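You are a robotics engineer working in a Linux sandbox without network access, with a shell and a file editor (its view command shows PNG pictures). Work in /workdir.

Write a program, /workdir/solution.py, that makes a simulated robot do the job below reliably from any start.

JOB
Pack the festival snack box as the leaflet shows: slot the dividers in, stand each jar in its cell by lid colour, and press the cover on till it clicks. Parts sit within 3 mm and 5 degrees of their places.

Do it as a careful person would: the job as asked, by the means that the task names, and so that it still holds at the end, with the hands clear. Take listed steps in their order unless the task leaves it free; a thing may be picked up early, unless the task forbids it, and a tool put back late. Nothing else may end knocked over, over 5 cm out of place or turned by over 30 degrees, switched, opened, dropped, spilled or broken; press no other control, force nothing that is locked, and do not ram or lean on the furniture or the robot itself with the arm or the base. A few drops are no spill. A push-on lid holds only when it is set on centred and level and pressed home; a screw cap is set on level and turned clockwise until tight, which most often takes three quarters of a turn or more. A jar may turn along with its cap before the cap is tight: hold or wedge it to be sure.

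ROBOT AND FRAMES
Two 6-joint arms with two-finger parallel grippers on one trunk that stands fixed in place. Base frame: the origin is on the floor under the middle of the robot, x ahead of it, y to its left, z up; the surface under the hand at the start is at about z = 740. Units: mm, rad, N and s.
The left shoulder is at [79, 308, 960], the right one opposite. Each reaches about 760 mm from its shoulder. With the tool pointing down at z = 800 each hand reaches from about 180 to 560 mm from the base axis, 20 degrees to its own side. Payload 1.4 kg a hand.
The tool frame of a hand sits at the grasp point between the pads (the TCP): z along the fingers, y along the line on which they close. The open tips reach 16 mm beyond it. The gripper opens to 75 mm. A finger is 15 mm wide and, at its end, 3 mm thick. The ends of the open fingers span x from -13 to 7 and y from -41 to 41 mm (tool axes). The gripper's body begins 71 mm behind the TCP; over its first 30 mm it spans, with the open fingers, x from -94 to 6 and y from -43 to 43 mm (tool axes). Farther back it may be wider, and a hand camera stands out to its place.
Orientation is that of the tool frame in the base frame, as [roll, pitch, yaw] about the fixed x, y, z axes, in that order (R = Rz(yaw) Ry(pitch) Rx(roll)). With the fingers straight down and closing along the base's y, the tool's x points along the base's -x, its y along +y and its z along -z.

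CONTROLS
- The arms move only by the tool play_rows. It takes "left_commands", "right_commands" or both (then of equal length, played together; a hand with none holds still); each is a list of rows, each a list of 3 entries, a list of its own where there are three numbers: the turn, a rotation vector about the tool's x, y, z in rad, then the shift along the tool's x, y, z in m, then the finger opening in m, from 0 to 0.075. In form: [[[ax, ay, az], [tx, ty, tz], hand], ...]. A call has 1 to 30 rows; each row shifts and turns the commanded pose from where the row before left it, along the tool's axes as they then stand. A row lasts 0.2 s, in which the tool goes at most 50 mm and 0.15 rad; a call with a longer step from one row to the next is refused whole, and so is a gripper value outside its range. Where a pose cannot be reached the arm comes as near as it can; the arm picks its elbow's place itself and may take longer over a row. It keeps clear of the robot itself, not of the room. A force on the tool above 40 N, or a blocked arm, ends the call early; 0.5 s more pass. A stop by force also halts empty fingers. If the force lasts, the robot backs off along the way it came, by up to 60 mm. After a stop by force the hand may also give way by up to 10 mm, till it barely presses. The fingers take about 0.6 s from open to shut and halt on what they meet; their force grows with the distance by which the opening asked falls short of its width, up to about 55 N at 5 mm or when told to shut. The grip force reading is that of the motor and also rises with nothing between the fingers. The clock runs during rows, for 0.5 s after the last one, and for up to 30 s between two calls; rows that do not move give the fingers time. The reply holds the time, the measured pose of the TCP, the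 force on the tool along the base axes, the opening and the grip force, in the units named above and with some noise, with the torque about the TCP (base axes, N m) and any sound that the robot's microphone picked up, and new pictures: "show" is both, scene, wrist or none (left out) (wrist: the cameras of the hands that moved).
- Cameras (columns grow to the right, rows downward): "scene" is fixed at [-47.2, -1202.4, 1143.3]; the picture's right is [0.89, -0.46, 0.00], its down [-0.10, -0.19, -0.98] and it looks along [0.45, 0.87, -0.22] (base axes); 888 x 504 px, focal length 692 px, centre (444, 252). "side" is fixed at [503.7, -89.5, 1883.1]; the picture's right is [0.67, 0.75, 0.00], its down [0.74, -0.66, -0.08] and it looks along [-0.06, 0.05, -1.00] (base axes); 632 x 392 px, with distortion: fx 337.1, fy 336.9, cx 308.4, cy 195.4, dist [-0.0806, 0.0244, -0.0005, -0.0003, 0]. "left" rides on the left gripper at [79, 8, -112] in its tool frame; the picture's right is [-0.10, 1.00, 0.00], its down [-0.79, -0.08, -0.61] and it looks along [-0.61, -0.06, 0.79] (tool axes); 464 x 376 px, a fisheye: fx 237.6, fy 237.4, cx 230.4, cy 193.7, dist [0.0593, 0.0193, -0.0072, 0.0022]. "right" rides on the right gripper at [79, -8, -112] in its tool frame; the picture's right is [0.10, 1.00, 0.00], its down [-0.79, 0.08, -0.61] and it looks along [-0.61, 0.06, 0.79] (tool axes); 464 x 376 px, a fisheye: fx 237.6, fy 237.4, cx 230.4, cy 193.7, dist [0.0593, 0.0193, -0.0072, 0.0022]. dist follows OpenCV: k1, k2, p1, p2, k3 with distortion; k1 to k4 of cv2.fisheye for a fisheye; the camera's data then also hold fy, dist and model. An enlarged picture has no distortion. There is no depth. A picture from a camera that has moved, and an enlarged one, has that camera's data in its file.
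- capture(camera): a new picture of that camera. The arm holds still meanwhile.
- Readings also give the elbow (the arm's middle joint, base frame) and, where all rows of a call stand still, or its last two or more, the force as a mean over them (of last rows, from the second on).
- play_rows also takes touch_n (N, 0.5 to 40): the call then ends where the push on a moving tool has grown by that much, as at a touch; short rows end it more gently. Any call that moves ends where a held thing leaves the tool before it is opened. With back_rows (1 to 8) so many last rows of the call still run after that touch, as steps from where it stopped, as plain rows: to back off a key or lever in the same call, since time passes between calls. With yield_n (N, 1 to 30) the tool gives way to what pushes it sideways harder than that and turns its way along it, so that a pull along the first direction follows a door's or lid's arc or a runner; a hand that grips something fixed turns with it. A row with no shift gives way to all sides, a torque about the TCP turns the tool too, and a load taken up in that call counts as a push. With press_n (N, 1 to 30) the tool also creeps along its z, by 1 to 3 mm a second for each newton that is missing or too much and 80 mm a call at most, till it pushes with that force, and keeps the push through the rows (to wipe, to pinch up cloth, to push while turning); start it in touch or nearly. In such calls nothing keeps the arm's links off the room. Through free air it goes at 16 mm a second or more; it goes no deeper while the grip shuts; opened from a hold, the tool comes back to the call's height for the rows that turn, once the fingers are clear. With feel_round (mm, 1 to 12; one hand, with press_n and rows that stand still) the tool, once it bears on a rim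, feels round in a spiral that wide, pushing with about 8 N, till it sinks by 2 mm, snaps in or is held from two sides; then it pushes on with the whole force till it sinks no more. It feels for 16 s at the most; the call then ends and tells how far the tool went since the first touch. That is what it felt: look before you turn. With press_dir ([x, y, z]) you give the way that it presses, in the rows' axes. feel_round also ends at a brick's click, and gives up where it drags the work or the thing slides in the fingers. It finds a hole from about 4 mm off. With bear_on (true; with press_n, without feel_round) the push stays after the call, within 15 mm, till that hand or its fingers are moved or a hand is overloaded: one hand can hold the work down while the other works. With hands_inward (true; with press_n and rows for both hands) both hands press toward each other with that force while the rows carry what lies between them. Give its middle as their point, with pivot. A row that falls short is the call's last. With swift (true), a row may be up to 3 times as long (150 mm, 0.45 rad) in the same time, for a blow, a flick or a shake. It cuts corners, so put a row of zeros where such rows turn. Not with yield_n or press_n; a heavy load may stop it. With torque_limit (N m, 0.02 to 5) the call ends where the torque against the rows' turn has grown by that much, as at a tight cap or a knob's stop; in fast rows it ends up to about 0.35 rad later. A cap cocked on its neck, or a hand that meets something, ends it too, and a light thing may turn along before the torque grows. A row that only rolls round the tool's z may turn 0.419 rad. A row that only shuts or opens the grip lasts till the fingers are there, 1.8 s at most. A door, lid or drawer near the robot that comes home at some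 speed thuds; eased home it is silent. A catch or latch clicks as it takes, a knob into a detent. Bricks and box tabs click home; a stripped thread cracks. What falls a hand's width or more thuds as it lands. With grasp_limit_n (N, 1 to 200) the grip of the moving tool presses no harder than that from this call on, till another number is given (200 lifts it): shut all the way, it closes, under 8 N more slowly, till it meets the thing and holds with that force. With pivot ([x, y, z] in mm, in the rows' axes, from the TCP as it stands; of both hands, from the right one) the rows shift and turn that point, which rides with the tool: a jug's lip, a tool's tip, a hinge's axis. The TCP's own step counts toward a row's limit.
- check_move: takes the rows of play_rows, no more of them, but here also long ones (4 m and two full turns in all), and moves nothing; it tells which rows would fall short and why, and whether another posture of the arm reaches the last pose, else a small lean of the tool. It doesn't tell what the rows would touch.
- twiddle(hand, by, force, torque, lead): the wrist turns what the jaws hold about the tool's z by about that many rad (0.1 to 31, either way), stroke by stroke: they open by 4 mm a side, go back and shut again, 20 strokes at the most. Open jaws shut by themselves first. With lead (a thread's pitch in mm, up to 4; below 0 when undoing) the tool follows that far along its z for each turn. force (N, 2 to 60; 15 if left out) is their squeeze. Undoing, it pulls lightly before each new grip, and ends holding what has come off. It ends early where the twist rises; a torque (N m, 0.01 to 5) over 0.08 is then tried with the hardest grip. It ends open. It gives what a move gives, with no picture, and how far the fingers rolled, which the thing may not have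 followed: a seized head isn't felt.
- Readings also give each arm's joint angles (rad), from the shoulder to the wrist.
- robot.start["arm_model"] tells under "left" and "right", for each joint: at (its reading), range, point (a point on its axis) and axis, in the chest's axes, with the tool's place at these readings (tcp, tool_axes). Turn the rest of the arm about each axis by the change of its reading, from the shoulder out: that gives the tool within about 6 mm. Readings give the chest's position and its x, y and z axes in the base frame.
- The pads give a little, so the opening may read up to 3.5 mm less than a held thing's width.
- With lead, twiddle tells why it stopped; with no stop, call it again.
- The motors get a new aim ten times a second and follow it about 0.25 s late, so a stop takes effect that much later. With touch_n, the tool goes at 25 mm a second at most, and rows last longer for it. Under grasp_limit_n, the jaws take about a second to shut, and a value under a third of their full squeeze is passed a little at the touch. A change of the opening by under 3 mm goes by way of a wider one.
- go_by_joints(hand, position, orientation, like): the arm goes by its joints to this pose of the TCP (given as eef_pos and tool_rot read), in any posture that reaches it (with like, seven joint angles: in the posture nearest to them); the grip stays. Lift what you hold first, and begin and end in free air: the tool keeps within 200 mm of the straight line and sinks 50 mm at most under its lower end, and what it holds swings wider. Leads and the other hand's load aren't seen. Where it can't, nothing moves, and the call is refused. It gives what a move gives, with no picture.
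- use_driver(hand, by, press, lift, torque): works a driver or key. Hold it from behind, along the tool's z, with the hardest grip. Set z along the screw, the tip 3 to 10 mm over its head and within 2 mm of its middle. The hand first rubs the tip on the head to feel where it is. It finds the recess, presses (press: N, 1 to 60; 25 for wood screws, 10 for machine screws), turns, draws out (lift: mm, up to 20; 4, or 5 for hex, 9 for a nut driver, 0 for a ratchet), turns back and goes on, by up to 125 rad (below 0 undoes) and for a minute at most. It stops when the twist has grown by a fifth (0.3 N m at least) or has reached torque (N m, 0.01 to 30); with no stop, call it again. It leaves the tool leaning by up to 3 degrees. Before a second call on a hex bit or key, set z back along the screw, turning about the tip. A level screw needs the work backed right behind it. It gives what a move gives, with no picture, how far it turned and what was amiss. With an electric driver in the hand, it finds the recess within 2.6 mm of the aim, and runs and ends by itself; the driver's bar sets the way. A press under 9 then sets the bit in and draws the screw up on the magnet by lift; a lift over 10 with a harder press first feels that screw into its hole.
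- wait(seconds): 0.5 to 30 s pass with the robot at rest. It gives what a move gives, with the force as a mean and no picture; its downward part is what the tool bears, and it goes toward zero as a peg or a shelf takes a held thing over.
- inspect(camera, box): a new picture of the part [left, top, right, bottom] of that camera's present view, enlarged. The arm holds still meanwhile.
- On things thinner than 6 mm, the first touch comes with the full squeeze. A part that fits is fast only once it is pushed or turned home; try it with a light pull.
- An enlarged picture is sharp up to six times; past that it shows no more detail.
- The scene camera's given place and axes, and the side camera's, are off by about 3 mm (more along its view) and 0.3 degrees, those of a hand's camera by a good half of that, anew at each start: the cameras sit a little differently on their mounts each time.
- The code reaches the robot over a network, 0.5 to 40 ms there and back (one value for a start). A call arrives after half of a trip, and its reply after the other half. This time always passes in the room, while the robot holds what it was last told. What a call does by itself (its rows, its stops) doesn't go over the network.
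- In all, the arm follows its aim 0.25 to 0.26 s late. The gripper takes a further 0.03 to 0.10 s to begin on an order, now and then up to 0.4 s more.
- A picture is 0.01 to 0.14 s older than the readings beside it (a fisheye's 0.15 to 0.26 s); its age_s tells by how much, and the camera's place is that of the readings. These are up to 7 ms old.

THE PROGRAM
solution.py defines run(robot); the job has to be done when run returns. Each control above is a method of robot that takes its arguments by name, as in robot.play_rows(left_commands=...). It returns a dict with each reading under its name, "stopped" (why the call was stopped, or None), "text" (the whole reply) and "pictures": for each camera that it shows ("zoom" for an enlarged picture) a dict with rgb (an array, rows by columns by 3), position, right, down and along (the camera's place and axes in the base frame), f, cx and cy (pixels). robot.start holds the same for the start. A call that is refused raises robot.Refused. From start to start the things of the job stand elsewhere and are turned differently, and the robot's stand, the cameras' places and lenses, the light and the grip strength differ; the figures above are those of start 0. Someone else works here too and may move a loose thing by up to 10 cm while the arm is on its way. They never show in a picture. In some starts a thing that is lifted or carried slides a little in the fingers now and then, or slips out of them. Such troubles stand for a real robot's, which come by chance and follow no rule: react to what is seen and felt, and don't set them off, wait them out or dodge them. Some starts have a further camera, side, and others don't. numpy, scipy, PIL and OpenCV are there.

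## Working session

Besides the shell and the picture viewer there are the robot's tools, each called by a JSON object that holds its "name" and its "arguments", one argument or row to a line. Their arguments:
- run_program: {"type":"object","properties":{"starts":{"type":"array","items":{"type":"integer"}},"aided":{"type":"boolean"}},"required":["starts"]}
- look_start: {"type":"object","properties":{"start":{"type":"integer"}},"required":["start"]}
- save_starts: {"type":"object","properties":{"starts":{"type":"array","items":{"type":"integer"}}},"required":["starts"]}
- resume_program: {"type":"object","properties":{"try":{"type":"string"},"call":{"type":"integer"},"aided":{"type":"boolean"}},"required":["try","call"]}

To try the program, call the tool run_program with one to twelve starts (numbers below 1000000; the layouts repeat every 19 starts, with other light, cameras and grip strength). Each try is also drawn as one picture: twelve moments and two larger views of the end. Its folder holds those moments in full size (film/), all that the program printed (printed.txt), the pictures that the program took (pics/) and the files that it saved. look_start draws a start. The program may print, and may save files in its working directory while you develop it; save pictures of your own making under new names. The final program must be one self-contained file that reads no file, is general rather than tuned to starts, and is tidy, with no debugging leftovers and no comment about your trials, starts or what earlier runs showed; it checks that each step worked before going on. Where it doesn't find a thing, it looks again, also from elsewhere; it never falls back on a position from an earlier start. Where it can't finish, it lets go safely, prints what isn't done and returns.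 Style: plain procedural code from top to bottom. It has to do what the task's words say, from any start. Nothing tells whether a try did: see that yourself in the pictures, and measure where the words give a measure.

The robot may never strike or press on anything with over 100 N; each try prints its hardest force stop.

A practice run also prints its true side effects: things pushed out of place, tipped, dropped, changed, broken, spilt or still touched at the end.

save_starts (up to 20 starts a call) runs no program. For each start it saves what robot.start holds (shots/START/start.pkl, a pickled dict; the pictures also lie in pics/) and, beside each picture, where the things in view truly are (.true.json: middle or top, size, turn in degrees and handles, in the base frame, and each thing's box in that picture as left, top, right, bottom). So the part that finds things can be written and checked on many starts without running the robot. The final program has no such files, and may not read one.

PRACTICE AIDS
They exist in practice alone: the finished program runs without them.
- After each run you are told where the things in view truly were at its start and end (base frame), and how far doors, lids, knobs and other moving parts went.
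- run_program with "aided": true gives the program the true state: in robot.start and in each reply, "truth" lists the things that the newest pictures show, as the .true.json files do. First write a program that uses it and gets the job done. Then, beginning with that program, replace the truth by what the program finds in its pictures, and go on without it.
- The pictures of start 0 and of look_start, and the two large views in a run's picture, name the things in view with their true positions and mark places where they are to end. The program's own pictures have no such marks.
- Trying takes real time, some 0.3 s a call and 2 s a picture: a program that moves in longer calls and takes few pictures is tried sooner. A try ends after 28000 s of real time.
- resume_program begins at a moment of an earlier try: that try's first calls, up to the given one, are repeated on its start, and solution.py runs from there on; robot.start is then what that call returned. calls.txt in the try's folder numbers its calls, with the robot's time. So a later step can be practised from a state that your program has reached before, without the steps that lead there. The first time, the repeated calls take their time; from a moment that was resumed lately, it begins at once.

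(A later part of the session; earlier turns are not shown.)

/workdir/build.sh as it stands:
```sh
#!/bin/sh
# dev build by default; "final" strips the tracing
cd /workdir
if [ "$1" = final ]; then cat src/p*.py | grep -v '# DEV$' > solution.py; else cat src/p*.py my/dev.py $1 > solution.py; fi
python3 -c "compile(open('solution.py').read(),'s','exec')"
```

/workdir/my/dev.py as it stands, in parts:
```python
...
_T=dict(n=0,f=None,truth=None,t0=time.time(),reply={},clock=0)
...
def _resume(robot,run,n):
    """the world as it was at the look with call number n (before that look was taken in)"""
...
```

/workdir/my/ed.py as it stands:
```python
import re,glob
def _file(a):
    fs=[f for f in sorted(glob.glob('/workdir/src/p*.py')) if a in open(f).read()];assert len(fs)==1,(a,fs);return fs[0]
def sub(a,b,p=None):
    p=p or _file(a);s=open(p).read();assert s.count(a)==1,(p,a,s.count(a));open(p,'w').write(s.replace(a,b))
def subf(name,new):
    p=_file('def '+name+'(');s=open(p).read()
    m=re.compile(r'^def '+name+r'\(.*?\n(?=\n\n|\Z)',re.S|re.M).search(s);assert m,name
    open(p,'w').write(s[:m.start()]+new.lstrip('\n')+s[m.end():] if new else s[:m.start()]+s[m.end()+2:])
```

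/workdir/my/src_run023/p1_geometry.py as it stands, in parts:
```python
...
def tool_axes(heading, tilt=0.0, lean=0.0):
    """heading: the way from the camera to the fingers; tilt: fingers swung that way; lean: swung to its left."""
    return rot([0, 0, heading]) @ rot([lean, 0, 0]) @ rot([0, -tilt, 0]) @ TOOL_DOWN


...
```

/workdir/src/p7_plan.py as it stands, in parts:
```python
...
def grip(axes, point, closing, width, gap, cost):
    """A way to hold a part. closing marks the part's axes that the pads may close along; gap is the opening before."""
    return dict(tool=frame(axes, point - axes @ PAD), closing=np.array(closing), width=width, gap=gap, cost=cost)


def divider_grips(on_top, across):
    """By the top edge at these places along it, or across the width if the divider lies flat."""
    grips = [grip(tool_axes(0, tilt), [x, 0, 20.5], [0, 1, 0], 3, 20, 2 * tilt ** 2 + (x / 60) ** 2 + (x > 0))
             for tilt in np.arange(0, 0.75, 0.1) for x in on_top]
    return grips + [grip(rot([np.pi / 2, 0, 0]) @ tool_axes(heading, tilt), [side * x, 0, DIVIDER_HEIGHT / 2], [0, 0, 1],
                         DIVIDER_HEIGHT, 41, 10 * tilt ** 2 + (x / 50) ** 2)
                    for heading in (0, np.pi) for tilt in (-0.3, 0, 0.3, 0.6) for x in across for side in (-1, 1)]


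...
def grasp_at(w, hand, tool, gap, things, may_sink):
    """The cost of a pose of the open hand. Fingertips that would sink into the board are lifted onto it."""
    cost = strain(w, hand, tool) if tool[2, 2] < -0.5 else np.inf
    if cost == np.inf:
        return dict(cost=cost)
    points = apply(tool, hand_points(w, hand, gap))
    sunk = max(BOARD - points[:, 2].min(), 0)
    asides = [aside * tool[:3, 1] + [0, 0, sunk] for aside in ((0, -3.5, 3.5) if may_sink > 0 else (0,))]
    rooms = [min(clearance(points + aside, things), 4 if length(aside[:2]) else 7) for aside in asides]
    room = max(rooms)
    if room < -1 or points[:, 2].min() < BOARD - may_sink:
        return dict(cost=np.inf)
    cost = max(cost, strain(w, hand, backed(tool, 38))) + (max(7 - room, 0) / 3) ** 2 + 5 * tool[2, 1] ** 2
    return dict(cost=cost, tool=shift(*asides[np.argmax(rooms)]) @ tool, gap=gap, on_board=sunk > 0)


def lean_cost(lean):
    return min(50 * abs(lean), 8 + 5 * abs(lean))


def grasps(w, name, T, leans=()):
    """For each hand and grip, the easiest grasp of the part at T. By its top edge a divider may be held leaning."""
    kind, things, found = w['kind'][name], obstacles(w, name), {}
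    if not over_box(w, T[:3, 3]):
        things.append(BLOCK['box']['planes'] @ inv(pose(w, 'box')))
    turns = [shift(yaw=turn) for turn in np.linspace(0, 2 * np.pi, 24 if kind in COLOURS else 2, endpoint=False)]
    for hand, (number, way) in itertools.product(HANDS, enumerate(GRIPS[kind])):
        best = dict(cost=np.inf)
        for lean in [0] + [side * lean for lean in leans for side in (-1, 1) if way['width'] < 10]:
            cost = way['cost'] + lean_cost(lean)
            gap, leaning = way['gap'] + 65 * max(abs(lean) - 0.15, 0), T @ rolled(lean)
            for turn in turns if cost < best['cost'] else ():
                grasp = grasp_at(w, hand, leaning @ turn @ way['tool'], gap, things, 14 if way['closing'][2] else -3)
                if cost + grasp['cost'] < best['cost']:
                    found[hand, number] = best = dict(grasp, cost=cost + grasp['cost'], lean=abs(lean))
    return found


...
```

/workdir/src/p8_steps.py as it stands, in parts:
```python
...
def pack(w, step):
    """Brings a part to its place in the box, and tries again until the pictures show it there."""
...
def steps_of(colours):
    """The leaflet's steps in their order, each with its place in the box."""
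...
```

```bash
cd /workdir && grep -vE "discover" runs/027_start24/trace.txt | tail -n +71 | grep -E "SLIDE|FALLEN|TAKE|PUT|FAIL|STOP|HEARD" | cut -c1-170; echo; n=$(grep -n "== TAKE" runs/027_start24/trace.txt | head -1 | cut -d: -f1); tail -n +$n runs/027_start24/trace.txt | grep -v discover | cut -c1-190
```

```text
137 FALLEN long 0 [-127.1   -5.2    1.5][-69.2  69.3 -69.3] [(0.97, 340, [-127.0, -5.0, 1.0]), (0.97, 340, [-127.0, -5.0, 1.0])] 39
137 == SLIDE [-1.6 45. ] [454.6 122.9 765. ]
147 FALLEN long 0 [-126.6    3.3    1.5][-69.3  69.3 -69.3] [(0.97, 328, [-127.0, 3.0, 1.0]), (0.97, 328, [-127.0, 3.0, 1.0])] 29
147 == SLIDE [-1.7 45. ] [454.9 131.5 765. ]
157 FALLEN long 0 [-126.5    6.3    1.5][-69.3  69.3 -69.3] [(0.99, 337, [-126.0, 6.0, 1.0]), (0.99, 337, [-126.0, 6.0, 1.0])] 30
157 == SLIDE [-1.6 45. ] [454.9 134.4 765. ]
167 FALLEN long 0 [-126.6   21.8    1.5][-69.3  69.3 -69.3] [(0.99, 346, [-127.0, 22.0, 1.0]), (0.99, 346, [-127.0, 22.0, 1.0])] 28
167 == TAKE long 0 left [449. 289. 769.] cost 37.8 lean 0 0 STOPOVER [-52.5 379.2  38.5][ 55.4 -87.4 -87.4] tilt 34 heading -88 t 724.7
192 PUT long 0 False off (np.float64(1.3), array([-1.5, -0.1,  0. ]))
192 == TAKE long 0 left [471. 528. 810.] cost 15.5 lean 0.75 0 tilt 0 heading 67 t 825.0
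203 TAKE -> False
203 PUT long 0 False off (inf, array([-23.9, 382.9,  34.5]))
203 == TAKE long 0 left [472. 532. 810.] cost 15.5 lean 0.75 0 tilt 0 heading 67 t 855.1
205 TAKE -> False
205 PUT long 0 False off False
211 FALLEN long 0 [-39.4 379.6  38.5][-76.2 -58.3  57.9] [(0.98, 391, [-39.0, 380.0, 38.0]), (0.98, 391, [-39.0, 380.0, 38.0])] 30
211 == TAKE long 0 left [515. 610. 797.] cost 27.5 lean 0 0 STOPOVER [-52.6 379.1  38.5][ 55.5 -87.4 -87.4] tilt 34 heading 77 t 871.0
223 PUT long 0 False off (np.float64(1.2), array([0.2, 1.3, 0. ]))
223 PACK FAILED

167 == TAKE long 0 left [449. 289. 769.] cost 37.8 lean 0 0 STOPOVER [-52.5 379.2  38.5][ 55.4 -87.4 -87.4] tilt 34 heading -88 t 724.7
168 move l 17 [449. 289. 824.] err [1.9 0.5 2. ] [ 0.1 -0.6  0.3] F [-1.  0.  1.] w 74.9
169 look l box:0.75/237 cover17:0.85/60/z5 long0:0.98/106 long1:0.73/93/z3 blue16!:0.09/11 green9!:0.46/24 | at [-113.    22.1    1.5] tilt[ -0.  -57.3] E[1.  1.1 0.5]
170 move l 8 [449. 290. 769.] err [-4.1 -1.1 -1.6] [-0.2  0.5  0.1] F [ 0. -1.  0.] w 41.0
175 settle l False 5 [4.5 1.6] [3.6 2.5]
176 look l box:0.77/75 cover17!:0.76/62/z7 long0:0.84/89 long1!:0.39/18 | at [-112.9   22.     1.5] tilt[ -0.  -57.3] E[1.1 1.  0.5]
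181 move l 4 [449. 290. 769.] err [-3.3 -0.  -0.9] [0.  0.4 0.4] F [-3.  0. -1.] w 41.0
181 settle l False 5 [3.6 2.5] [3.6 0.9]
182 push 8 d [-1.7  2.9 -2.7] F [0.4 1.4 5.1]
183 gap 0.0 26.6 53.5 moved [ 2.   0.  -0.1]
185 move l 52 [442. 439. 848.] err [-0.   2.   1.3] [ 0.  -0.5  0.7] F [ 0. -1.  1.] w 26.6
186 look l long0:0.90/62 | at [-67.3 386.6  83.4] tilt[  0.5 -57.3] E[ 0.7 -3.4  0.4] pad[-108.1   -7.1   14. ]
187 settle l True 1 [4.7 1. ] [1.1 1. ]
188 look l long0:0.90/63 | at [-64.9 385.3  83.2] tilt[  0.5 -57.3] E[ 0.1 -3.7  0.2] pad[-108.    -7.3   14. ]
189 move l 10 [443. 441. 808.] err [-0.7 -0.6  2.1] [ 0.1 -0.2  0.4] F [ 0. -2.  1.] w 26.6
190 look l long0:0.91/64 | at [-66.7 385.1  44. ] tilt[ -0.  -57.3] E[ 0.3 -2.9 -0. ] pad[-108.1   -7.4   14. ]
191 gap 41 41.8 0.1 moved [1.2 0.3 0.2]
192 move l 8 [443. 440. 865.] err [-1.7  1.2 -2.3] [-0.2  0.3  0.1] F [-0. -1. -2.] w 41.8
192 PUT long 0 False off (np.float64(1.3), array([-1.5, -0.1,  0. ]))
192 == TAKE long 0 left [471. 528. 810.] cost 15.5 lean 0.75 0 tilt 0 heading 67 t 825.0
193 move l 23 [434. 544. 847.] err [-1.6  1.1 -1.3] [ 0.5 -0.1  0.4] F [1. 1. 2.] w 74.9
194 look l box:1.00/19 short4:0.95/60/z4 long0:1.00/145 | at [-65.6 388.8  38.5] tilt[  0.  -57.3] E[1.4 0.8 0.5]
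195 move l 8 [472. 532. 810.] err [-2.5 -1.1  2.1] [ 0.1 -0.2 -0.1] F [-2. -2.  0.] w 58.7
197 settle l True 2 [2.8 2.2] [1.6 0.5]
198 look l long0:1.00/132 cover17!:0.39/290 | at [-65.5 388.8  38.5] tilt[  0.  -57.3] E[1.5 0.8 0.5]
200 settle l True 2 [2.7 0.4] [1.8 1.6]
201 gap 0.0 0.0 40.7 moved [ 0.  -0.1 -0. ]
202 gap 59.0 59.0 0.0 moved [ 0. -0.  0.]
203 move l 8 [433. 547. 846.] err [-2.5 -1.2 -3.6] [-0.2  0.6  0.3] F [ 1.  2. -2.] w 59.0
203 TAKE -> False
203 PUT long 0 False off (inf, array([-23.9, 382.9,  34.5]))
203 == TAKE long 0 left [472. 532. 810.] cost 15.5 lean 0.75 0 tilt 0 heading 67 t 855.1
204 move l 3 [435. 547. 847.] err [-1.1 -0.1  0.5] [0.2 0.1 0.5] F [-2. -2.  2.] w 74.9
205 look l box:1.00/17 long0!:0.17/145 cover17!:0.45/372 | at [-65.6 388.8  38.5] tilt[  0.  -57.3] E[-11.6   5.8   0.5]
205 TAKE -> False
205 FORGET long 0 [499.3 542.  752. ]
205 PUT long 0 False off False
206 move l 19 [472. 518. 912.] err [-1.9 -0.7 -0.5] [0.1 0.1 0.3] F [-4. -2. -1.] w 74.9
207 look l 
208 move l 11 [486. 484. 904.] err [ 1.4 -1.9 -2.3] [-0.2  0.2 -0. ] F [3. 2. 0.] w 74.9
209 look l cover17!:0.31/297
210 move l 19 [440. 545. 904.] err [ 0.7 -1.4 -2.5] [ 0.2 -0.   0.2] F [4. 2. 0.] w 74.9
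211 look l box:0.82/135
211 FALLEN long 0 [-39.4 379.6  38.5][-76.2 -58.3  57.9] [(0.98, 391, [-39.0, 380.0, 38.0]), (0.98, 391, [-39.0, 380.0, 38.0])] 30
211 == TAKE long 0 left [515. 610. 797.] cost 27.5 lean 0 0 STOPOVER [-52.6 379.1  38.5][ 55.5 -87.4 -87.4] tilt 34 heading 77 t 871.0
212 move l 25 [514. 610. 852.] err [ 0.4 -1.3  3.5] [ 0.3 -0.4 -0.1] F [-0.  0.  1.] w 74.9
213 look l long0:1.00/86 | at [-53.3 383.7  38.9] tilt[ -0.1 -57.3] E[0.7 0.7 0.9]
214 move l 8 [514. 611. 797.] err [-3.2 -2.2 -1.9] [-0.2  0.6  0. ] F [-1. -1.  1.] w 41.0
215 settle l True 1 [4.1 2. ] [0.8 1.5]
216 look l long0:0.76/93 | at [-54.  384.3  37.6] tilt[  0.  -57.3] E[ 0.   1.3 -0.4]
217 gap 0.0 26.6 53.1 moved [-0.1 -0.2  0. ]
218 move l 18 [514. 607. 841.] err [-1.6  2.5  3.5] [ 0.2 -0.6  0.6] F [0. 0. 1.] w 26.6
219 look l long0:0.91/65 | at [-65.9 386.9  86.7] tilt[  0.2 -57.3] E[ 1.1  0.9 -1.3] pad[74.   1.4 13.6]
220 move l 11 [514. 607. 799.] err [0.1 0.2 3.5] [ 0.1 -0.6  0.3] F [-0.  0.  2.] w 26.6
221 look l long0:0.89/61 | at [-65.1 386.3  44.9] tilt[  0.4 -57.3] E[ 0.9  1.3 -1.1] pad[73.9  1.3 13.7]
222 gap 41 40.7 0.0 moved [-0.7 -0.8 -1.6]
223 move l 8 [513. 608. 856.] err [-1.2 -2.7 -2.5] [-0.2  0.3 -0.2] F [-1.  1. -2.] w 40.7
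223 PUT long 0 False off (np.float64(1.2), array([0.2, 1.3, 0. ]))
223 PACK FAILED
223 END real 757 cpu 365
```

```bash
cd /workdir && cat > /tmp/e.py <<'E'
exec(open('/workdir/my/ed.py').read())
sub("""    grips = [grip(tool_axes(0, tilt), [x, 0, 20.5], [0, 1, 0], 3, 20, 2 * tilt ** 2 + (x / 60) ** 2 + (x > 0))
             for tilt in np.arange(0, 0.75, 0.1) for x in on_top]""","""    grips = [dict(grip(tool_axes(0, tilt), [x, 0, z], [0, 1, 0], 3, 20, 2 * tilt ** 2 + (x / 60) ** 2 + (x > 0) + extra), leans=leans)
             for z, leans, extra in ((20.5, 0.3, 0), (13, 0.8, 3)) for tilt in np.arange(0, 0.75, 0.1) for x in on_top]""")
sub("width=width, gap=gap, cost=cost)","width=width, gap=gap, cost=cost, leans=0)")
sub("for side in (-1, 1) if way['width'] < 10]","for side in (-1, 1) if lean < way['leans']]")
sub("min(50 * abs(lean), 8 + 5 * abs(lean))","min(50 * abs(lean), 7 + 10 * abs(lean))")
sub("tool[2, 2] < -0.5 else","tool[2, 2] < -0.35 else")
E
python3 /tmp/e.py; head -3 runs/027_start24/calls.txt | cut -c1-150; tail -2 runs/027_start24/calls.txt | cut -c1-150; python3 my/rec.py L 1 | cut -c1-220
cat > /tmp/x.py <<'E'
_COL='blue yellow green red green red red green red green yellow blue'.split()
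def _run(robot):
    w=_resume(robot,'027_start24',194);_T['origin']=np.array([567,150,752]);_T['most']=2
    pack(w,steps_of(_COL)[1])
E
./build.sh /tmp/x.py
```

```text
1 3.8 s play_rows
2 6.6 s play_rows
3 6.6 s inspect
222 925.3 s play_rows
223 928.0 s play_rows
1 long (-114, -4, 1.5) -90 90 9 s  .-NONE
1 long (-114, -4, 1.5) 90 90 6 s  slide l[ 0 45.] l37.2[h-90/t17/l0/e10 h25/t17/l0/e12 x-106 to[-46 385 38.]] l25.4[h25/t13/l-56/e-18 h-90/t23/l0/e-24 x-42 to[-29  0  4.]]
1 long (-153, 5, 7) -90 68 2 s  l29.4[h90/t0/l22/e-23 h45/t0/l0/e-25 x-74 to[-53 385 38.]] l23.9[h45/t2/l-67/e-14 h-90/t6/l0/e-32 x-42 to[-29  0  4.]]
1 long (-153, 5, 7) 90 68 5 s  l40.1[h-90/t-16/l22/e-1 h135/t-17/l0/e22 x74 to[-53 195 38.]] l32.4[h-45/t-0/l-0/e-3 h-25/t-0/l-0/e-4 x74 to[-46 195 38.]] l25.7[h-25/t4/l47/e19 h-90/t6/l0/e-32 x-42 to[-29  0  4.]]
1 long (-153, 5, 7) 90 112 2 s  l29.2[h-90/t0/l-22/e-15 h45/t0/l0/e-25 x-74 to[-53 385 38.]] l23.9[h45/t2/l-67/e-14 h-90/t6/l0/e-32 x-42 to[-29  0  4.]]
1 long (-177, -5, 10.5) -77 90 2 s  l32.4[h-77/t-0/l-0/e24 h-25/t-0/l-0/e-4 x74 to[-46 195 38.]] l25.7[h-25/t4/l47/e19 h-90/t6/l0/e-32 x-42 to[-29  0  4.]]
1 long (-116, 14, 1.5) 90 90 6 s  slide l[ 0 45.] l32.9[h-90/t0/l0/e10 h25/t0/l0/e-21 x-92 to[-46 385 38.]] l25.4[h25/t13/l-56/e-18 h-90/t23/l0/e-24 x-42 to[-29  0  4.]]
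1 long (-155, 0, 10.5) 90 90 2 s  l28.5[h-90/t0/l0/e17 h45/t0/l0/e-25 x-74 to[-53 385 38.]] l23.9[h45/t2/l-67/e-14 h-90/t6/l0/e-32 x-42 to[-29  0  4.]]
1 long (-105, 0, 14) 90 50 8 s  .-NONE
1 long (-105, 0, 14) -90 50 7 s  .-NONE
1 long (-60, 0, 34.5) 80 90 2 s  l35.2[h-100/t0/l0/e-19 h25/t0/l0/e-20 x-74 to[-64 377 38.]] l30.6[h25/t13/l-56/e-10 h-90/t23/l5/e-45 x-42 to[29 0 4.]]
1 long (-40, 0, 5.5) 90 90 2 s  l35.2[h-90/t0/l0/e-25 h25/t0/l0/e-20 x-74 to[-64 377 38.]] l30.6[h25/t13/l-56/e-10 h-90/t23/l5/e-45 x-42 to[29 0 4.]]
1 long (-171, 0, 23) 90 0 0 s  l0.7[h-90/t-0/l0/e14 h90/t-0/l0/e-32 x-20 to[-29  0  4.]]
1 long (-200, 0, 1.5) 90 90 2 s  l28.4[h-90/t0/l0/e29 h45/t0/l0/e-25 x-74 to[-53 385 38.]] l23.9[h45/t2/l-67/e-14 h-90/t6/l0/e-32 x-42 to[-29  0  4.]]
```

{"name": "resume_program", "arguments": {
  "try": "027_start24",
  "call": 194,
  "aided": true
}}

```text
start 24: the program ran to its end; ended at 897 s after 29 calls; force stops 0; side effects: none; picture: runs/028_start24/film.png
truly, at the start (base frame, mm): long divider middle [392.0, 150.0, 766.0], turned -90.0 degrees; long divider middle [430.0, 150.0, 766.0], turned -90.0 degrees; short divider middle [382.0, 430.0, 766.0], turned -90.0 degrees; short divider middle [417.0, 430.0, 766.0], turned -90.0 degrees; short divider middle [452.0, 430.0, 766.0], turned -90.0 degrees; boondi jar middle [512.0, -175.0, 778.0], turned -90.0 degrees; laddu jar middle [688.0, -50.0, 778.0], turned -77.0 degrees; murukku jar middle [422.0, -100.0, 778.0], turned -90.0 degrees; chegodi jar middle [602.0, -175.0, 778.0], turned -90.0 degrees; murukku jar middle [531.0, -31.0, 778.0], turned 10.0 degrees; chegodi jar middle [409.0, -267.0, 778.0], turned -163.0 degrees; chegodi jar middle [693.0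, -138.0, 778.0], turned -102.0 degrees; murukku jar middle [512.0, -250.0, 778.0], turned -90.0 degrees; chegodi jar middle [422.0, -25.0, 778.0], turned -90.0 degrees; murukku jar middle [624.0, -269.0, 778.0], turned -167.0 degrees; laddu jar middle [445.0, -163.0, 778.0], turned 176.0 degrees
truly, at the end (base frame, mm): long divider middle [597.0, 149.0, 770.0], turned -90.0 degrees; long divider middle [538.0, 150.0, 770.0], turned -90.0 degrees; short divider middle [382.0, 430.0, 766.0], turned -90.0 degrees; short divider middle [417.0, 430.0, 766.0], turned -90.0 degrees; short divider middle [452.0, 430.0, 766.0], turned -90.0 degrees; boondi jar middle [512.0, -175.0, 778.0], turned -90.0 degrees; laddu jar middle [688.0, -50.0, 778.0], turned -77.0 degrees; murukku jar middle [422.0, -100.0, 778.0], turned -90.0 degrees; chegodi jar middle [602.0, -175.0, 778.0], turned -90.0 degrees; murukku jar middle [531.0, -31.0, 778.0], turned 10.0 degrees; chegodi jar middle [409.0, -267.0, 778.0], turned -163.0 degrees; chegodi jar middle [693.0, -138.0, 778.0], turned -102.0 degrees; murukku jar middle [512.0, -250.0, 778.0], turned -90.0 degrees; chegodi jar middle [422.0, -25.0, 778.0], turned -90.0 degrees; murukku jar middle [624.0, -269.0, 778.0], turned -167.0 degrees; laddu jar middle [445.0, -163.0, 778.0], turned 176.0 degrees
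```

```bash
cd /workdir && grep -v discover runs/028_start24/trace.txt | cut -c1-180 | head -70
```

```text
194 ==== PACK long [-29.   0.] box [566.4 161.4] 2.14
194 == TAKE long 0 left [476. 526. 805.] cost 26.3 lean 0.75 0 tilt 0 heading 67 t 0
195 move l 3 [439. 542. 842.] err [-2.3 -0.5 -0.5] [ 0.3 -0.2  0.1] F [-2. -2.  0.] w 74.9
196 look l box:1.00/20 short4:0.95/60/z3 long0:1.00/140 | at [-65.6 388.7  38.5] tilt[  0.  -57.3] E[1.4 0.7 0.5]
197 move l 8 [477. 529. 805.] err [-2.  -1.   0.5] [ 0.3 -0.   0.1] F [-3. -2.  1.] w 58.7
198 settle l True 1 [2.3 0.6] [1.7 0.5]
199 look l long0:0.97/129 | at [-65.5 388.8  38.5] tilt[  0.  -57.3] E[1.5 0.8 0.5]
200 gap 0.0 1.8 52.7 moved [ 4.  -1.2  9.1]
202 move l 47 [537. 179. 825.] err [-3.4  0.5 -2.6] [0.5 0.8 0.1] F [ 2. -1.  4.] w 1.8
203 move r 23 [371.  11. 989.] err [-0.6  1.2  0.7] [-0.2 -0.1 -0. ] F [-1. -2. -1.] w 74.9
204 look l box:0.70/359 long0:0.91/55 | at [-32.4  -0.6  53.5] tilt[ 2.2 -1.2] off[-3.7 -1.1 35.5] E[-0.4 -0.6  6.5] pad[-20.7  -0.5  23.9]
205 look r box:0.76/305 long0:0.86/166 short2:0.92/12/z3 cover17!:0.36/197 | at [-32.9  -1.1  47.5] tilt[-0. -1.] off[-4.1 -1.1 29.5] E[-0.9 -1.1  0.5] pad[-21.7  -0.2  29.1]
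206 move l 9 [371.  11. 989.] err [ 167.5  169.9 -151. ] [  18.    42.7 -125.8] F [ 2. -1. -0.] w 1.8
208 move l 5 [371.  11. 989.] err [ 164.4  169.9 -157.9] [  17.    42.8 -125.7] F [ 1. -0.  1.] w 1.8
209 move l 4 [371.  11. 989.] err [ 168.1  169.9 -145.6] [  17.9   42.4 -125.3] F [-2.  1. -1.] w 1.8
210 move l 7 [371.  11. 989.] err [ 167.8  171.2 -152.8] [  17.5   42.6 -125.5] F [-1. -0.  0.] w 1.8
210 settle l False 5 [ 4.7 12.6] [3.  1.6]
211 look l box:0.68/376 long0:0.91/68 | at [-26.7  -0.6  61.7] tilt[0.1 0.5] off[ 2.4 -0.6 43.7] E[-0.7 -1.6  0.7] pad[-21.5  -0.2  29. ]
212 look r box:0.73/311 long0:0.91/160 cover17!:0.26/204 | at [-26.8  -0.5  61.3] tilt[0.1 0.5] off[ 2.4 -0.6 43.3] E[-0.8 -1.5  0.3] pad[-21.5  -0.2  29.2]
214 settle l True 2 [2.7 1.6] [0.7 0.8]
215 look l box:0.69/370 long0:0.90/71 | at [-28.9  -0.3  60.5] tilt[0.1 0.1] off[ 0.1 -0.3 42.5] E[-0.9 -1.3  0.5] pad[-21.4  -0.1  29.2]
216 look r box:0.75/313 long0:0.66/135 cover17!:0.27/206 | at [-29.   -0.2  60.4] tilt[0.2 0.1] off[ 0.1 -0.3 42.4] E[-1.  -1.2  0.4] pad[-21.4  -0.1  29.3]
217 move l 26 [537. 182. 811.] err [-1.1 -0.8 -4.4] [ 0.6 -0.  -0.2] F [-4.  1. -0.] w 1.8
217 eased [1.6 5.7] J3 -38
218 move l 7 [537. 182. 791.] err [-0.2 -0.9  2.8] [ 0.1 -0.  -0.1] F [ 1. -1.  4.] w 1.8
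219 push 6 d [-0.4  0.6 -0.3] F [-0.5  0.2 -0.9]
220 gap 20 19.8 0.0 moved [ 0.4 -0.1  0.1]
221 move l 8 [537. 181. 849.] err [-1.5  0.9 -0.6] [0.1 0.2 0.1] F [-2. -0. -1.] w 19.8
222 look l box:0.67/371 long0:0.95/88 | at [-29.    0.1  17.7] tilt[-0.2 -0. ] off[ 0.   0.2 -0.3] E[ 0.   0.1 -0.3]
223 look r box:0.77/322 long0:0.94/174 short2:0.94/33/z3 cover17!:0.34/239 | at [-28.9   0.1  18.2] tilt[-0.2  0.1] off[0.1 0.1 0.2] E[0.1 0.1 0.2]
223 PUT long 0 True off (np.float64(0.5), array([0.1, 0.1, 0.2]))
223 END real 279 cpu 4
```

```bash
cd /workdir && python3 - <<'E'
exec(open('/workdir/my/ed.py').read())
sub("(13, 0.8, 3)","(10, 0.8, 3)")
E
./build.sh; cp -r src my/src_run029
```

```text
(no output)
```

{"name": "run_program", "arguments": {
  "starts": [38,39,41,42,49,56]
}}

```text
start 38: the program ran to its end; ended at 1079 s after 445 calls; force stops 0; side effects: none; picture: runs/029_start38/film.png
truly, at the start (base frame, mm): long divider middle [392.0, 0.0, 766.0], turned -90.0 degrees; long divider middle [430.0, 0.0, 766.0], turned -90.0 degrees; short divider middle [382.0, 280.0, 766.0], turned -90.0 degrees; short divider middle [417.0, 280.0, 766.0], turned -90.0 degrees; short divider middle [452.0, 280.0, 766.0], turned -90.0 degrees; boondi jar middle [512.0, -325.0, 778.0], turned -90.0 degrees; laddu jar middle [680.0, -200.0, 778.0], turned 146.0 degrees; murukku jar middle [422.0, -250.0, 778.0], turned -90.0 degrees; chegodi jar middle [602.0, -325.0, 778.0], turned -90.0 degrees; murukku jar middle [512.0, -175.0, 778.0], turned -90.0 degrees; chegodi jar middle [447.0, -407.0, 778.0], turned 117.0 degrees; chegodi jar middle [670.0, -281.0, 778.0], turned -43.0 degrees; murukku jar middle [539.0, -391.0, 778.0],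 turned 131.0 degrees; chegodi jar middle [422.0, -175.0, 778.0], turned -90.0 degrees; murukku jar middle [697.0, -365.0, 778.0], turned 57.0 degrees; laddu jar middle [422.0, -325.0, 778.0], turned -90.0 degrees
truly, at the end (base frame, mm): long divider middle [539.0, 0.0, 770.0], turned -90.0 degrees; long divider middle [597.0, 0.0, 770.0], turned -90.0 degrees; short divider middle [568.0, 58.0, 770.0], turned 180.0 degrees; short divider middle [568.0, 0.0, 770.0], turned 180.0 degrees; short divider middle [568.0, -58.0, 770.0], turned 180.0 degrees; boondi jar middle [626.0, 88.0, 782.0], turned -106.0 degrees; laddu jar middle [626.0, 30.0, 782.0], turned 147.0 degrees; murukku jar middle [511.0, 29.0, 782.0], turned -75.0 degrees; chegodi jar middle [626.0, -86.0, 782.0], turned -45.0 degrees; murukku jar middle [568.0, -87.0, 782.0], turned -45.0 degrees; chegodi jar middle [569.0, -28.0, 782.0], turned -168.0 degrees; chegodi jar middle [568.0, 30.0, 782.0], turned -13.0 degrees; murukku jar middle [569.0, 88.0, 782.0], turned 145.0 degrees; chegodi jar middle [510.0, 88.0, 782.0], turned -16.0 degrees; murukku jar middle [626.0, -29.0, 782.0], turned 86.0 degrees; laddu jar middle [511.0, -28.0, 782.0], turned -60.0 degrees
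The box is packed and its cover has clicked.

start 39: the program ran to its end; ended at 1043 s after 414 calls; force stops 0; side effects: none; picture: runs/029_start39/film.png
truly, at the start (base frame, mm): long divider middle [392.0, 150.0, 766.0], turned -90.0 degrees; long divider middle [430.0, 150.0, 766.0], turned -90.0 degrees; short divider middle [382.0, 430.0, 766.0], turned -90.0 degrees; short divider middle [417.0, 430.0, 766.0], turned -90.0 degrees; short divider middle [452.0, 430.0, 766.0], turned -90.0 degrees; boondi jar middle [512.0, -175.0, 778.0], turned -90.0 degrees; laddu jar middle [602.0, -25.0, 778.0], turned -90.0 degrees; murukku jar middle [422.0, -100.0, 778.0], turned -90.0 degrees; chegodi jar middle [667.0, -116.0, 778.0], turned -1.0 degrees; murukku jar middle [483.0, -8.0, 778.0], turned -13.0 degrees; chegodi jar middle [410.0, -267.0, 778.0], turned 103.0 degrees; chegodi jar middle [664.0, -42.0, 778.0], turned 86.0 degrees; murukku jar middle [512.0, -250.0, 778.0], turned -90.0 degrees; chegodi jar middle [422.0, -25.0, 778.0], turned -90.0 degrees; murukku jar middle [612.0, -201.0, 778.0], turned 34.0 degrees; laddu jar middle [441.0, -174.0, 778.0], turned 163.0 degrees
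truly, at the end (base frame, mm): long divider middle [596.0, 150.0, 770.0], turned -90.0 degrees; long divider middle [538.0, 151.0, 770.0], turned 90.0 degrees; short divider middle [567.0, 92.0, 770.0], turned 180.0 degrees; short divider middle [567.0, 151.0, 770.0], turned 180.0 degrees; short divider middle [567.0, 209.0, 770.0], turned 180.0 degrees; boondi jar middle [509.0, 64.0, 782.0], turned -61.0 degrees; laddu jar middle [509.0, 122.0, 782.0], turned -90.0 degrees; murukku jar middle [625.0, 122.0, 782.0], turned -90.0 degrees; chegodi jar middle [568.0, 122.0, 782.0], turned 14.0 degrees; murukku jar middle [568.0, 238.0, 782.0], turned 62.0 degrees; chegodi jar middle [567.0, 179.0, 782.0], turned -167.0 degrees; chegodi jar middle [509.0, 238.0, 782.0], turned 175.0 degrees; murukku jar middle [510.0, 182.0, 782.0], turned -1.0 degrees; chegodi jar middle [624.0, 64.0, 782.0], turned -135.0 degrees; murukku jar middle [568.0, 64.0, 782.0], turned 78.0 degrees; laddu jar middle [626.0, 180.0, 782.0], turned 162.0 degrees
The box is packed and its cover has clicked.

start 41: the program ran to its end; ended at 1091 s after 444 calls; force stops 0; side effects: none; picture: runs/029_start41/film.png
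truly, at the start (base frame, mm): long divider middle [292.0, 0.0, 766.0], turned -90.0 degrees; long divider middle [330.0, 0.0, 766.0], turned -90.0 degrees; short divider middle [282.0, 280.0, 766.0], turned -90.0 degrees; short divider middle [317.0, 280.0, 766.0], turned -90.0 degrees; short divider middle [352.0, 280.0, 766.0], turned -90.0 degrees; boondi jar middle [412.0, -325.0, 778.0], turned -90.0 degrees; laddu jar middle [546.0, -171.0, 778.0], turned 176.0 degrees; murukku jar middle [347.0, -242.0, 778.0], turned 1.0 degrees; chegodi jar middle [482.0, -313.0, 778.0], turned -42.0 degrees; murukku jar middle [445.0, -192.0, 778.0], turned 92.0 degrees; chegodi jar middle [264.0, -390.0, 778.0], turned 137.0 degrees; chegodi jar middle [583.0, -267.0, 778.0], turned -72.0 degrees; murukku jar middle [423.0, -428.0, 778.0], turned -118.0 degrees; chegodi jar middle [322.0, -175.0, 778.0], turned -90.0 degrees; murukku jar middle [545.0, -430.0, 778.0], turned -134.0 degrees; laddu jar middle [294.0, -315.0, 778.0], turned 2.0 degrees
truly, at the end (base frame, mm): long divider middle [497.0, 0.0, 770.0], turned -90.0 degrees; long divider middle [439.0, 0.0, 770.0], turned -90.0 degrees; short divider middle [468.0, 0.0, 770.0], turned 0.0 degrees; short divider middle [467.0, 58.0, 770.0], turned 0.0 degrees; short divider middle [468.0, -58.0, 770.0], turned 0.0 degrees; boondi jar middle [526.0, 89.0, 782.0], turned -90.0 degrees; laddu jar middle [526.0, 30.0, 782.0], turned -169.0 degrees; murukku jar middle [410.0, 29.0, 782.0], turned 61.0 degrees; chegodi jar middle [527.0, -87.0, 782.0], turned -133.0 degrees; murukku jar middle [468.0, 88.0, 782.0], turned 122.0 degrees; chegodi jar middle [468.0, -28.0, 782.0], turned -148.0 degrees; chegodi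 jar middle [410.0, 89.0, 782.0], turned -27.0 degrees; murukku jar middle [469.0, -86.0, 782.0], turned -58.0 degrees; chegodi jar middle [468.0, 30.0, 782.0], turned -75.0 degrees; murukku jar middle [527.0, -28.0, 782.0], turned -74.0 degrees; laddu jar middle [411.0, -28.0, 782.0], turned 122.0 degrees
The box is packed and its cover has clicked.

start 42: the program ran to its end; ended at 982 s after 391 calls; force stops 0; side effects: none; picture: runs/029_start42/film.png
truly, at the start (base frame, mm): long divider middle [292.0, 50.0, 766.0], turned -90.0 degrees; long divider middle [330.0, 50.0, 766.0], turned -90.0 degrees; short divider middle [282.0, 330.0, 766.0], turned -90.0 degrees; short divider middle [317.0, 330.0, 766.0], turned -90.0 degrees; short divider middle [352.0, 330.0, 766.0], turned -90.0 degrees; boondi jar middle [412.0, -275.0, 778.0], turned -90.0 degrees; laddu jar middle [475.0, -123.0, 778.0], turned -90.0 degrees; murukku jar middle [322.0, -200.0, 778.0], turned -90.0 degrees; chegodi jar middle [483.0, -286.0, 778.0], turned -179.0 degrees; murukku jar middle [412.0, -125.0, 778.0], turned -90.0 degrees; chegodi jar middle [271.0, -365.0, 778.0], turned -75.0 degrees; chegodi jar middle [575.0, -260.0, 778.0], turned -105.0 degrees; murukku jar middle [364.0, -363.0, 778.0], turned -77.0 degrees; chegodi jar middle [322.0, -125.0, 778.0], turned -90.0 degrees; murukku jar middle [554.0, -386.0, 778.0], turned -70.0 degrees; laddu jar middle [322.0, -275.0, 778.0], turned -90.0 degrees
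truly, at the end (base frame, mm): long divider middle [496.0, 50.0, 770.0], turned -90.0 degrees; long divider middle [438.0, 50.0, 770.0], turned -90.0 degrees; short divider middle [467.0, -8.0, 770.0], turned 180.0 degrees; short divider middle [467.0, 50.0, 770.0], turned 180.0 degrees; short divider middle [467.0, 108.0, 770.0], turned 180.0 degrees; boondi jar middle [410.0, -37.0, 782.0], turned -120.0 degrees; laddu jar middle [525.0, 79.0, 782.0], turned -90.0 degrees; murukku jar middle [467.0, 137.0, 782.0], turned -90.0 degrees; chegodi jar middle [468.0, 79.0, 782.0], turned -134.0 degrees; murukku jar middle [526.0, 21.0, 782.0], turned -90.0 degrees; chegodi jar middle [469.0, 22.0, 782.0], turned -16.0 degrees; chegodi jar middle [410.0, 138.0, 782.0], turned -60.0 degrees; murukku jar middle [466.0, -36.0, 782.0], turned 58.0 degrees; chegodi jar middle [526.0, -38.0, 782.0], turned -75.0 degrees; murukku jar middle [410.0, 81.0, 782.0], turned -25.0 degrees; laddu jar middle [409.0, 21.0, 782.0], turned -119.0 degrees
The box is packed and its cover has clicked.

start 49: the program ran to its end; ended at 956 s after 376 calls; force stops 0; side effects: none; picture: runs/029_start49/film.png
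truly, at the start (base frame, mm): long divider middle [342.0, 50.0, 766.0], turned -90.0 degrees; long divider middle [380.0, 50.0, 766.0], turned -90.0 degrees; short divider middle [332.0, 330.0, 766.0], turned -90.0 degrees; short divider middle [367.0, 330.0, 766.0], turned -90.0 degrees; short divider middle [402.0, 330.0, 766.0], turned -90.0 degrees; boondi jar middle [462.0, -275.0, 778.0], turned -90.0 degrees; laddu jar middle [540.0, -115.0, 778.0], turned 117.0 degrees; murukku jar middle [372.0, -200.0, 778.0], turned -90.0 degrees; chegodi jar middle [623.0, -253.0, 778.0], turned 36.0 degrees; murukku jar middle [462.0, -125.0, 778.0], turned -90.0 degrees; chegodi jar middle [372.0, -350.0, 778.0], turned -90.0 degrees; chegodi jar middle [650.0, -162.0, 778.0], turned 39.0 degrees; murukku jar middle [452.0, -366.0, 778.0], turned 57.0 degrees; chegodi jar middle [372.0, -125.0, 778.0], turned -90.0 degrees; murukku jar middle [618.0, -376.0, 778.0], turned 13.0 degrees; laddu jar middle [380.0, -266.0, 778.0], turned -2.0 degrees
truly, at the end (base frame, mm): long divider middle [546.0, 50.0, 770.0], turned -90.0 degrees; long divider middle [488.0, 50.0, 770.0], turned -90.0 degrees; short divider middle [517.0, 50.0, 770.0], turned 180.0 degrees; short divider middle [518.0, 108.0, 770.0], turned 180.0 degrees; short divider middle [517.0, -8.0, 770.0], turned 180.0 degrees; boondi jar middle [460.0, -37.0, 782.0], turned -135.0 degrees; laddu jar middle [576.0, 79.0, 782.0], turned 177.0 degrees; murukku jar middle [518.0, 137.0, 782.0], turned -75.0 degrees; chegodi jar middle [576.0, -37.0, 782.0], turned 81.0 degrees; murukku jar middle [575.0, 21.0, 782.0], turned -90.0 degrees; chegodi jar middle [518.0, 20.0, 782.0], turned -30.0 degrees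; chegodi jar middle [459.0, 138.0, 782.0], turned 70.0 degrees; murukku jar middle [518.0, -37.0, 782.0], turned 132.0 degrees; chegodi jar middle [517.0, 80.0, 782.0], turned -90.0 degrees; murukku jar middle [460.0, 80.0, 782.0], turned 59.0 degrees; laddu jar middle [459.0, 22.0, 782.0], turned 29.0 degrees
The box is packed and its cover has clicked.

start 56: the program ran to its end; ended at 994 s after 399 calls; force stops 0; side effects: none; picture: runs/029_start56/film.png
truly, at the start (base frame, mm): long divider middle [342.0, 150.0, 766.0], turned -90.0 degrees; long divider middle [380.0, 150.0, 766.0], turned -90.0 degrees; short divider middle [332.0, 430.0, 766.0], turned -90.0 degrees; short divider middle [367.0, 430.0, 766.0], turned -90.0 degrees; short divider middle [402.0, 430.0, 766.0], turned -90.0 degrees; boondi jar middle [454.0, -168.0, 778.0], turned -14.0 degrees; laddu jar middle [546.0, -66.0, 778.0], turned -172.0 degrees; murukku jar middle [372.0, -100.0, 778.0], turned -90.0 degrees; chegodi jar middle [582.0, -177.0, 778.0], turned 166.0 degrees; murukku jar middle [462.0, -25.0, 778.0], turned -90.0 degrees; chegodi jar middle [385.0, -239.0, 778.0], turned -6.0 degrees; chegodi jar middle [636.0, -89.0, 778.0], turned -139.0 degrees; murukku jar middle [462.0, -250.0, 778.0], turned -90.0 degrees; chegodi jar middle [372.0, -25.0, 778.0], turned -90.0 degrees; murukku jar middle [528.0, -286.0, 778.0], turned -31.0 degrees; laddu jar middle [371.0, -164.0, 778.0], turned 10.0 degrees
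truly, at the end (base frame, mm): long divider middle [546.0, 150.0, 770.0], turned -90.0 degrees; long divider middle [488.0, 150.0, 770.0], turned -90.0 degrees; short divider middle [517.0, 92.0, 770.0], turned -180.0 degrees; short divider middle [517.0, 150.0, 770.0], turned 180.0 degrees; short divider middle [517.0, 208.0, 770.0], turned 180.0 degrees; boondi jar middle [459.0, 62.0, 782.0], turned 0.0 degrees; laddu jar middle [459.0, 122.0, 782.0], turned -173.0 degrees; murukku jar middle [518.0, 236.0, 782.0], turned 14.0 degrees; chegodi jar middle [460.0, 237.0, 782.0], turned -180.0 degrees; murukku jar middle [575.0, 121.0, 782.0], turned -91.0 degrees; chegodi jar middle [517.0, 180.0, 782.0], turned 83.0 degrees; chegodi jar middle [517.0, 123.0, 782.0], turned -110.0 degrees; murukku jar middle [459.0, 180.0, 782.0], turned -1.0 degrees; chegodi jar middle [576.0, 63.0, 782.0], turned -91.0 degrees; murukku jar middle [518.0, 62.0, 782.0], turned -2.0 degrees; laddu jar middle [577.0, 179.0, 782.0], turned 10.0 degrees
The box is packed and its cover has clicked.
```

```bash
cd /workdir; cat > my/sum.sh <<'E'
#!/bin/sh
for d in /workdir/runs/$1_start*; do echo "## $(basename $d) eased=$(grep -c eased $d/trace.txt) takes=$(grep -c '== TAKE' $d/trace.txt) stopovers=$(grep -c STOPOVER $d/trace.txt) $(grep -E 'HEARD|^[0-9]+ press|END' $d/trace.txt | cut -d' ' -f2,3,4 | sed 's/ d//' | tr '\n' ';')"
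grep -E "TAKE ->|FORGET|FAILED|STOP |FALLEN|CRASH|REFUSED|NOTE|OUT|DROP" $d/trace.txt | cut -c1-${2:-140}; grep "PUT" $d/trace.txt | sed -E 's/np.float64//; s/array//' | awk '{v=$7; gsub(/[(),]/,"",v); if (v+0>1.7 || v=="inf" || $3=="cover") print}' | cut -c1-100; done
E
chmod +x my/sum.sh; my/sum.sh 029
```

```text
## 029_start38 eased=7 takes=18 stopovers=0 press 10;HEARD snap;press 17;press 2;END real 897;
178 FORGET cover 17 [577.1 287.3 752. ]
386 FALLEN cover 17 [ 14.3 288.9   0. ][-0.  -0.  -0.2] [(0.6, 810, [14.0, 289.0, -1.0]), (0.14, 169, [-18.0, 287.0, 36.0])] 16
375 PUT blue 16 True off ((1.8), ([ 1.5, -1.1,  0. ]))
443 PUT cover 17 True off ((1.4), ([-0. , -0. ,  0.6]))
## 029_start39 eased=6 takes=19 stopovers=1 HEARD snap;press 10;press 17;press 2;END real 850;
412 PUT cover 17 True off ((1.3), ([0.3, 0.3, 0.6]))
## 029_start41 eased=6 takes=21 stopovers=0 press 10;HEARD snap;press 17;press 2;END real 911;
56 TAKE -> False
83 FORGET cover 17 [475.8 287.6 752. ]
273 STOP stopped in row 9 (right hand): the held thing left the tool; the commanded pose is now the measured one
275 FORGET green 7 [ 340.1 -244.2  752. ]
281 FALLEN green 7 [-113.3 -258.6   27.5][95.8 14.3 12.8] [(0.92, 73, [-113.0, -259.0, 27.0]), (0.88, 71, [-113.0, -259.0, 27.0])] 4
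332 NOTE right hand out of reach, approached as far as the arm can: row 21 (row 21: joint 4 at its end (1 is at the shoulder); short by 10.0
335 NOTE right hand out of reach, approached as far as the arm can: row 3 (row 3: joint 4 at its end (1 is at the shoulder); short by 6.0 mm
404 FALLEN cover 17 [  6.9 319.5   0. ][-0.  -0.  -0.4] [(0.69, 907, [7.0, 320.0, -1.0]), (0.35, 174, [-175.0, 323.0, -0.0])] 12
56 PUT long 1 False off ((107.9), ([-107.9,    0.2,   -4. ]))
366 PUT yellow 6 False off ((2.2), ([1.5, 1.6, 0. ]))
442 PUT cover 17 True off ((1.4), ([0.3, 0.2, 0.6]))
## 029_start42 eased=6 takes=18 stopovers=0 HEARD snap;press 10;press 17;press 2;END real 813;
47 FALLEN yellow 15 False [(0.29, 15, [-16.0, -125.0, 112.0]), (0.28, 13, [-19.0, -197.0, 41.0])] 3
260 PUT red 11 True off ((2.0), ([1.8, 0.8, 0. ]))
389 PUT cover 17 True off ((1.7), ([0.3, 0.3, 0.8]))
## 029_start49 eased=6 takes=18 stopovers=0 HEARD snap;press 10;press 17;press 2;END real 762;
165 FORGET cover 17 [535.5 339.5 752. ]
343 FALLEN cover 17 [ 13.6 289.8   0. ][ 0. -0. -0.] [(0.7, 946, [14.0, 290.0, -1.0]), (0.2, 161, [14.0, 155.0, -2.0])] 16
374 PUT cover 17 True off ((1.2), ([0.1, 0.2, 0.4]))
## 029_start56 eased=6 takes=20 stopovers=0 press 10;HEARD snap;press 17;press 2;END real 822;
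161 FORGET yellow 6 [ 373.1 -166.9  752. ]
161 TAKE -> False
161 PUT yellow 6 False off ((344.4), ([-158., -306.,   -4.]))
290 PUT red 11 False off ((3.5), ([-0.5, -3.4,  0. ]))
397 PUT cover 17 True off ((1.1), ([0.3, 0.2, 0.5]))
```

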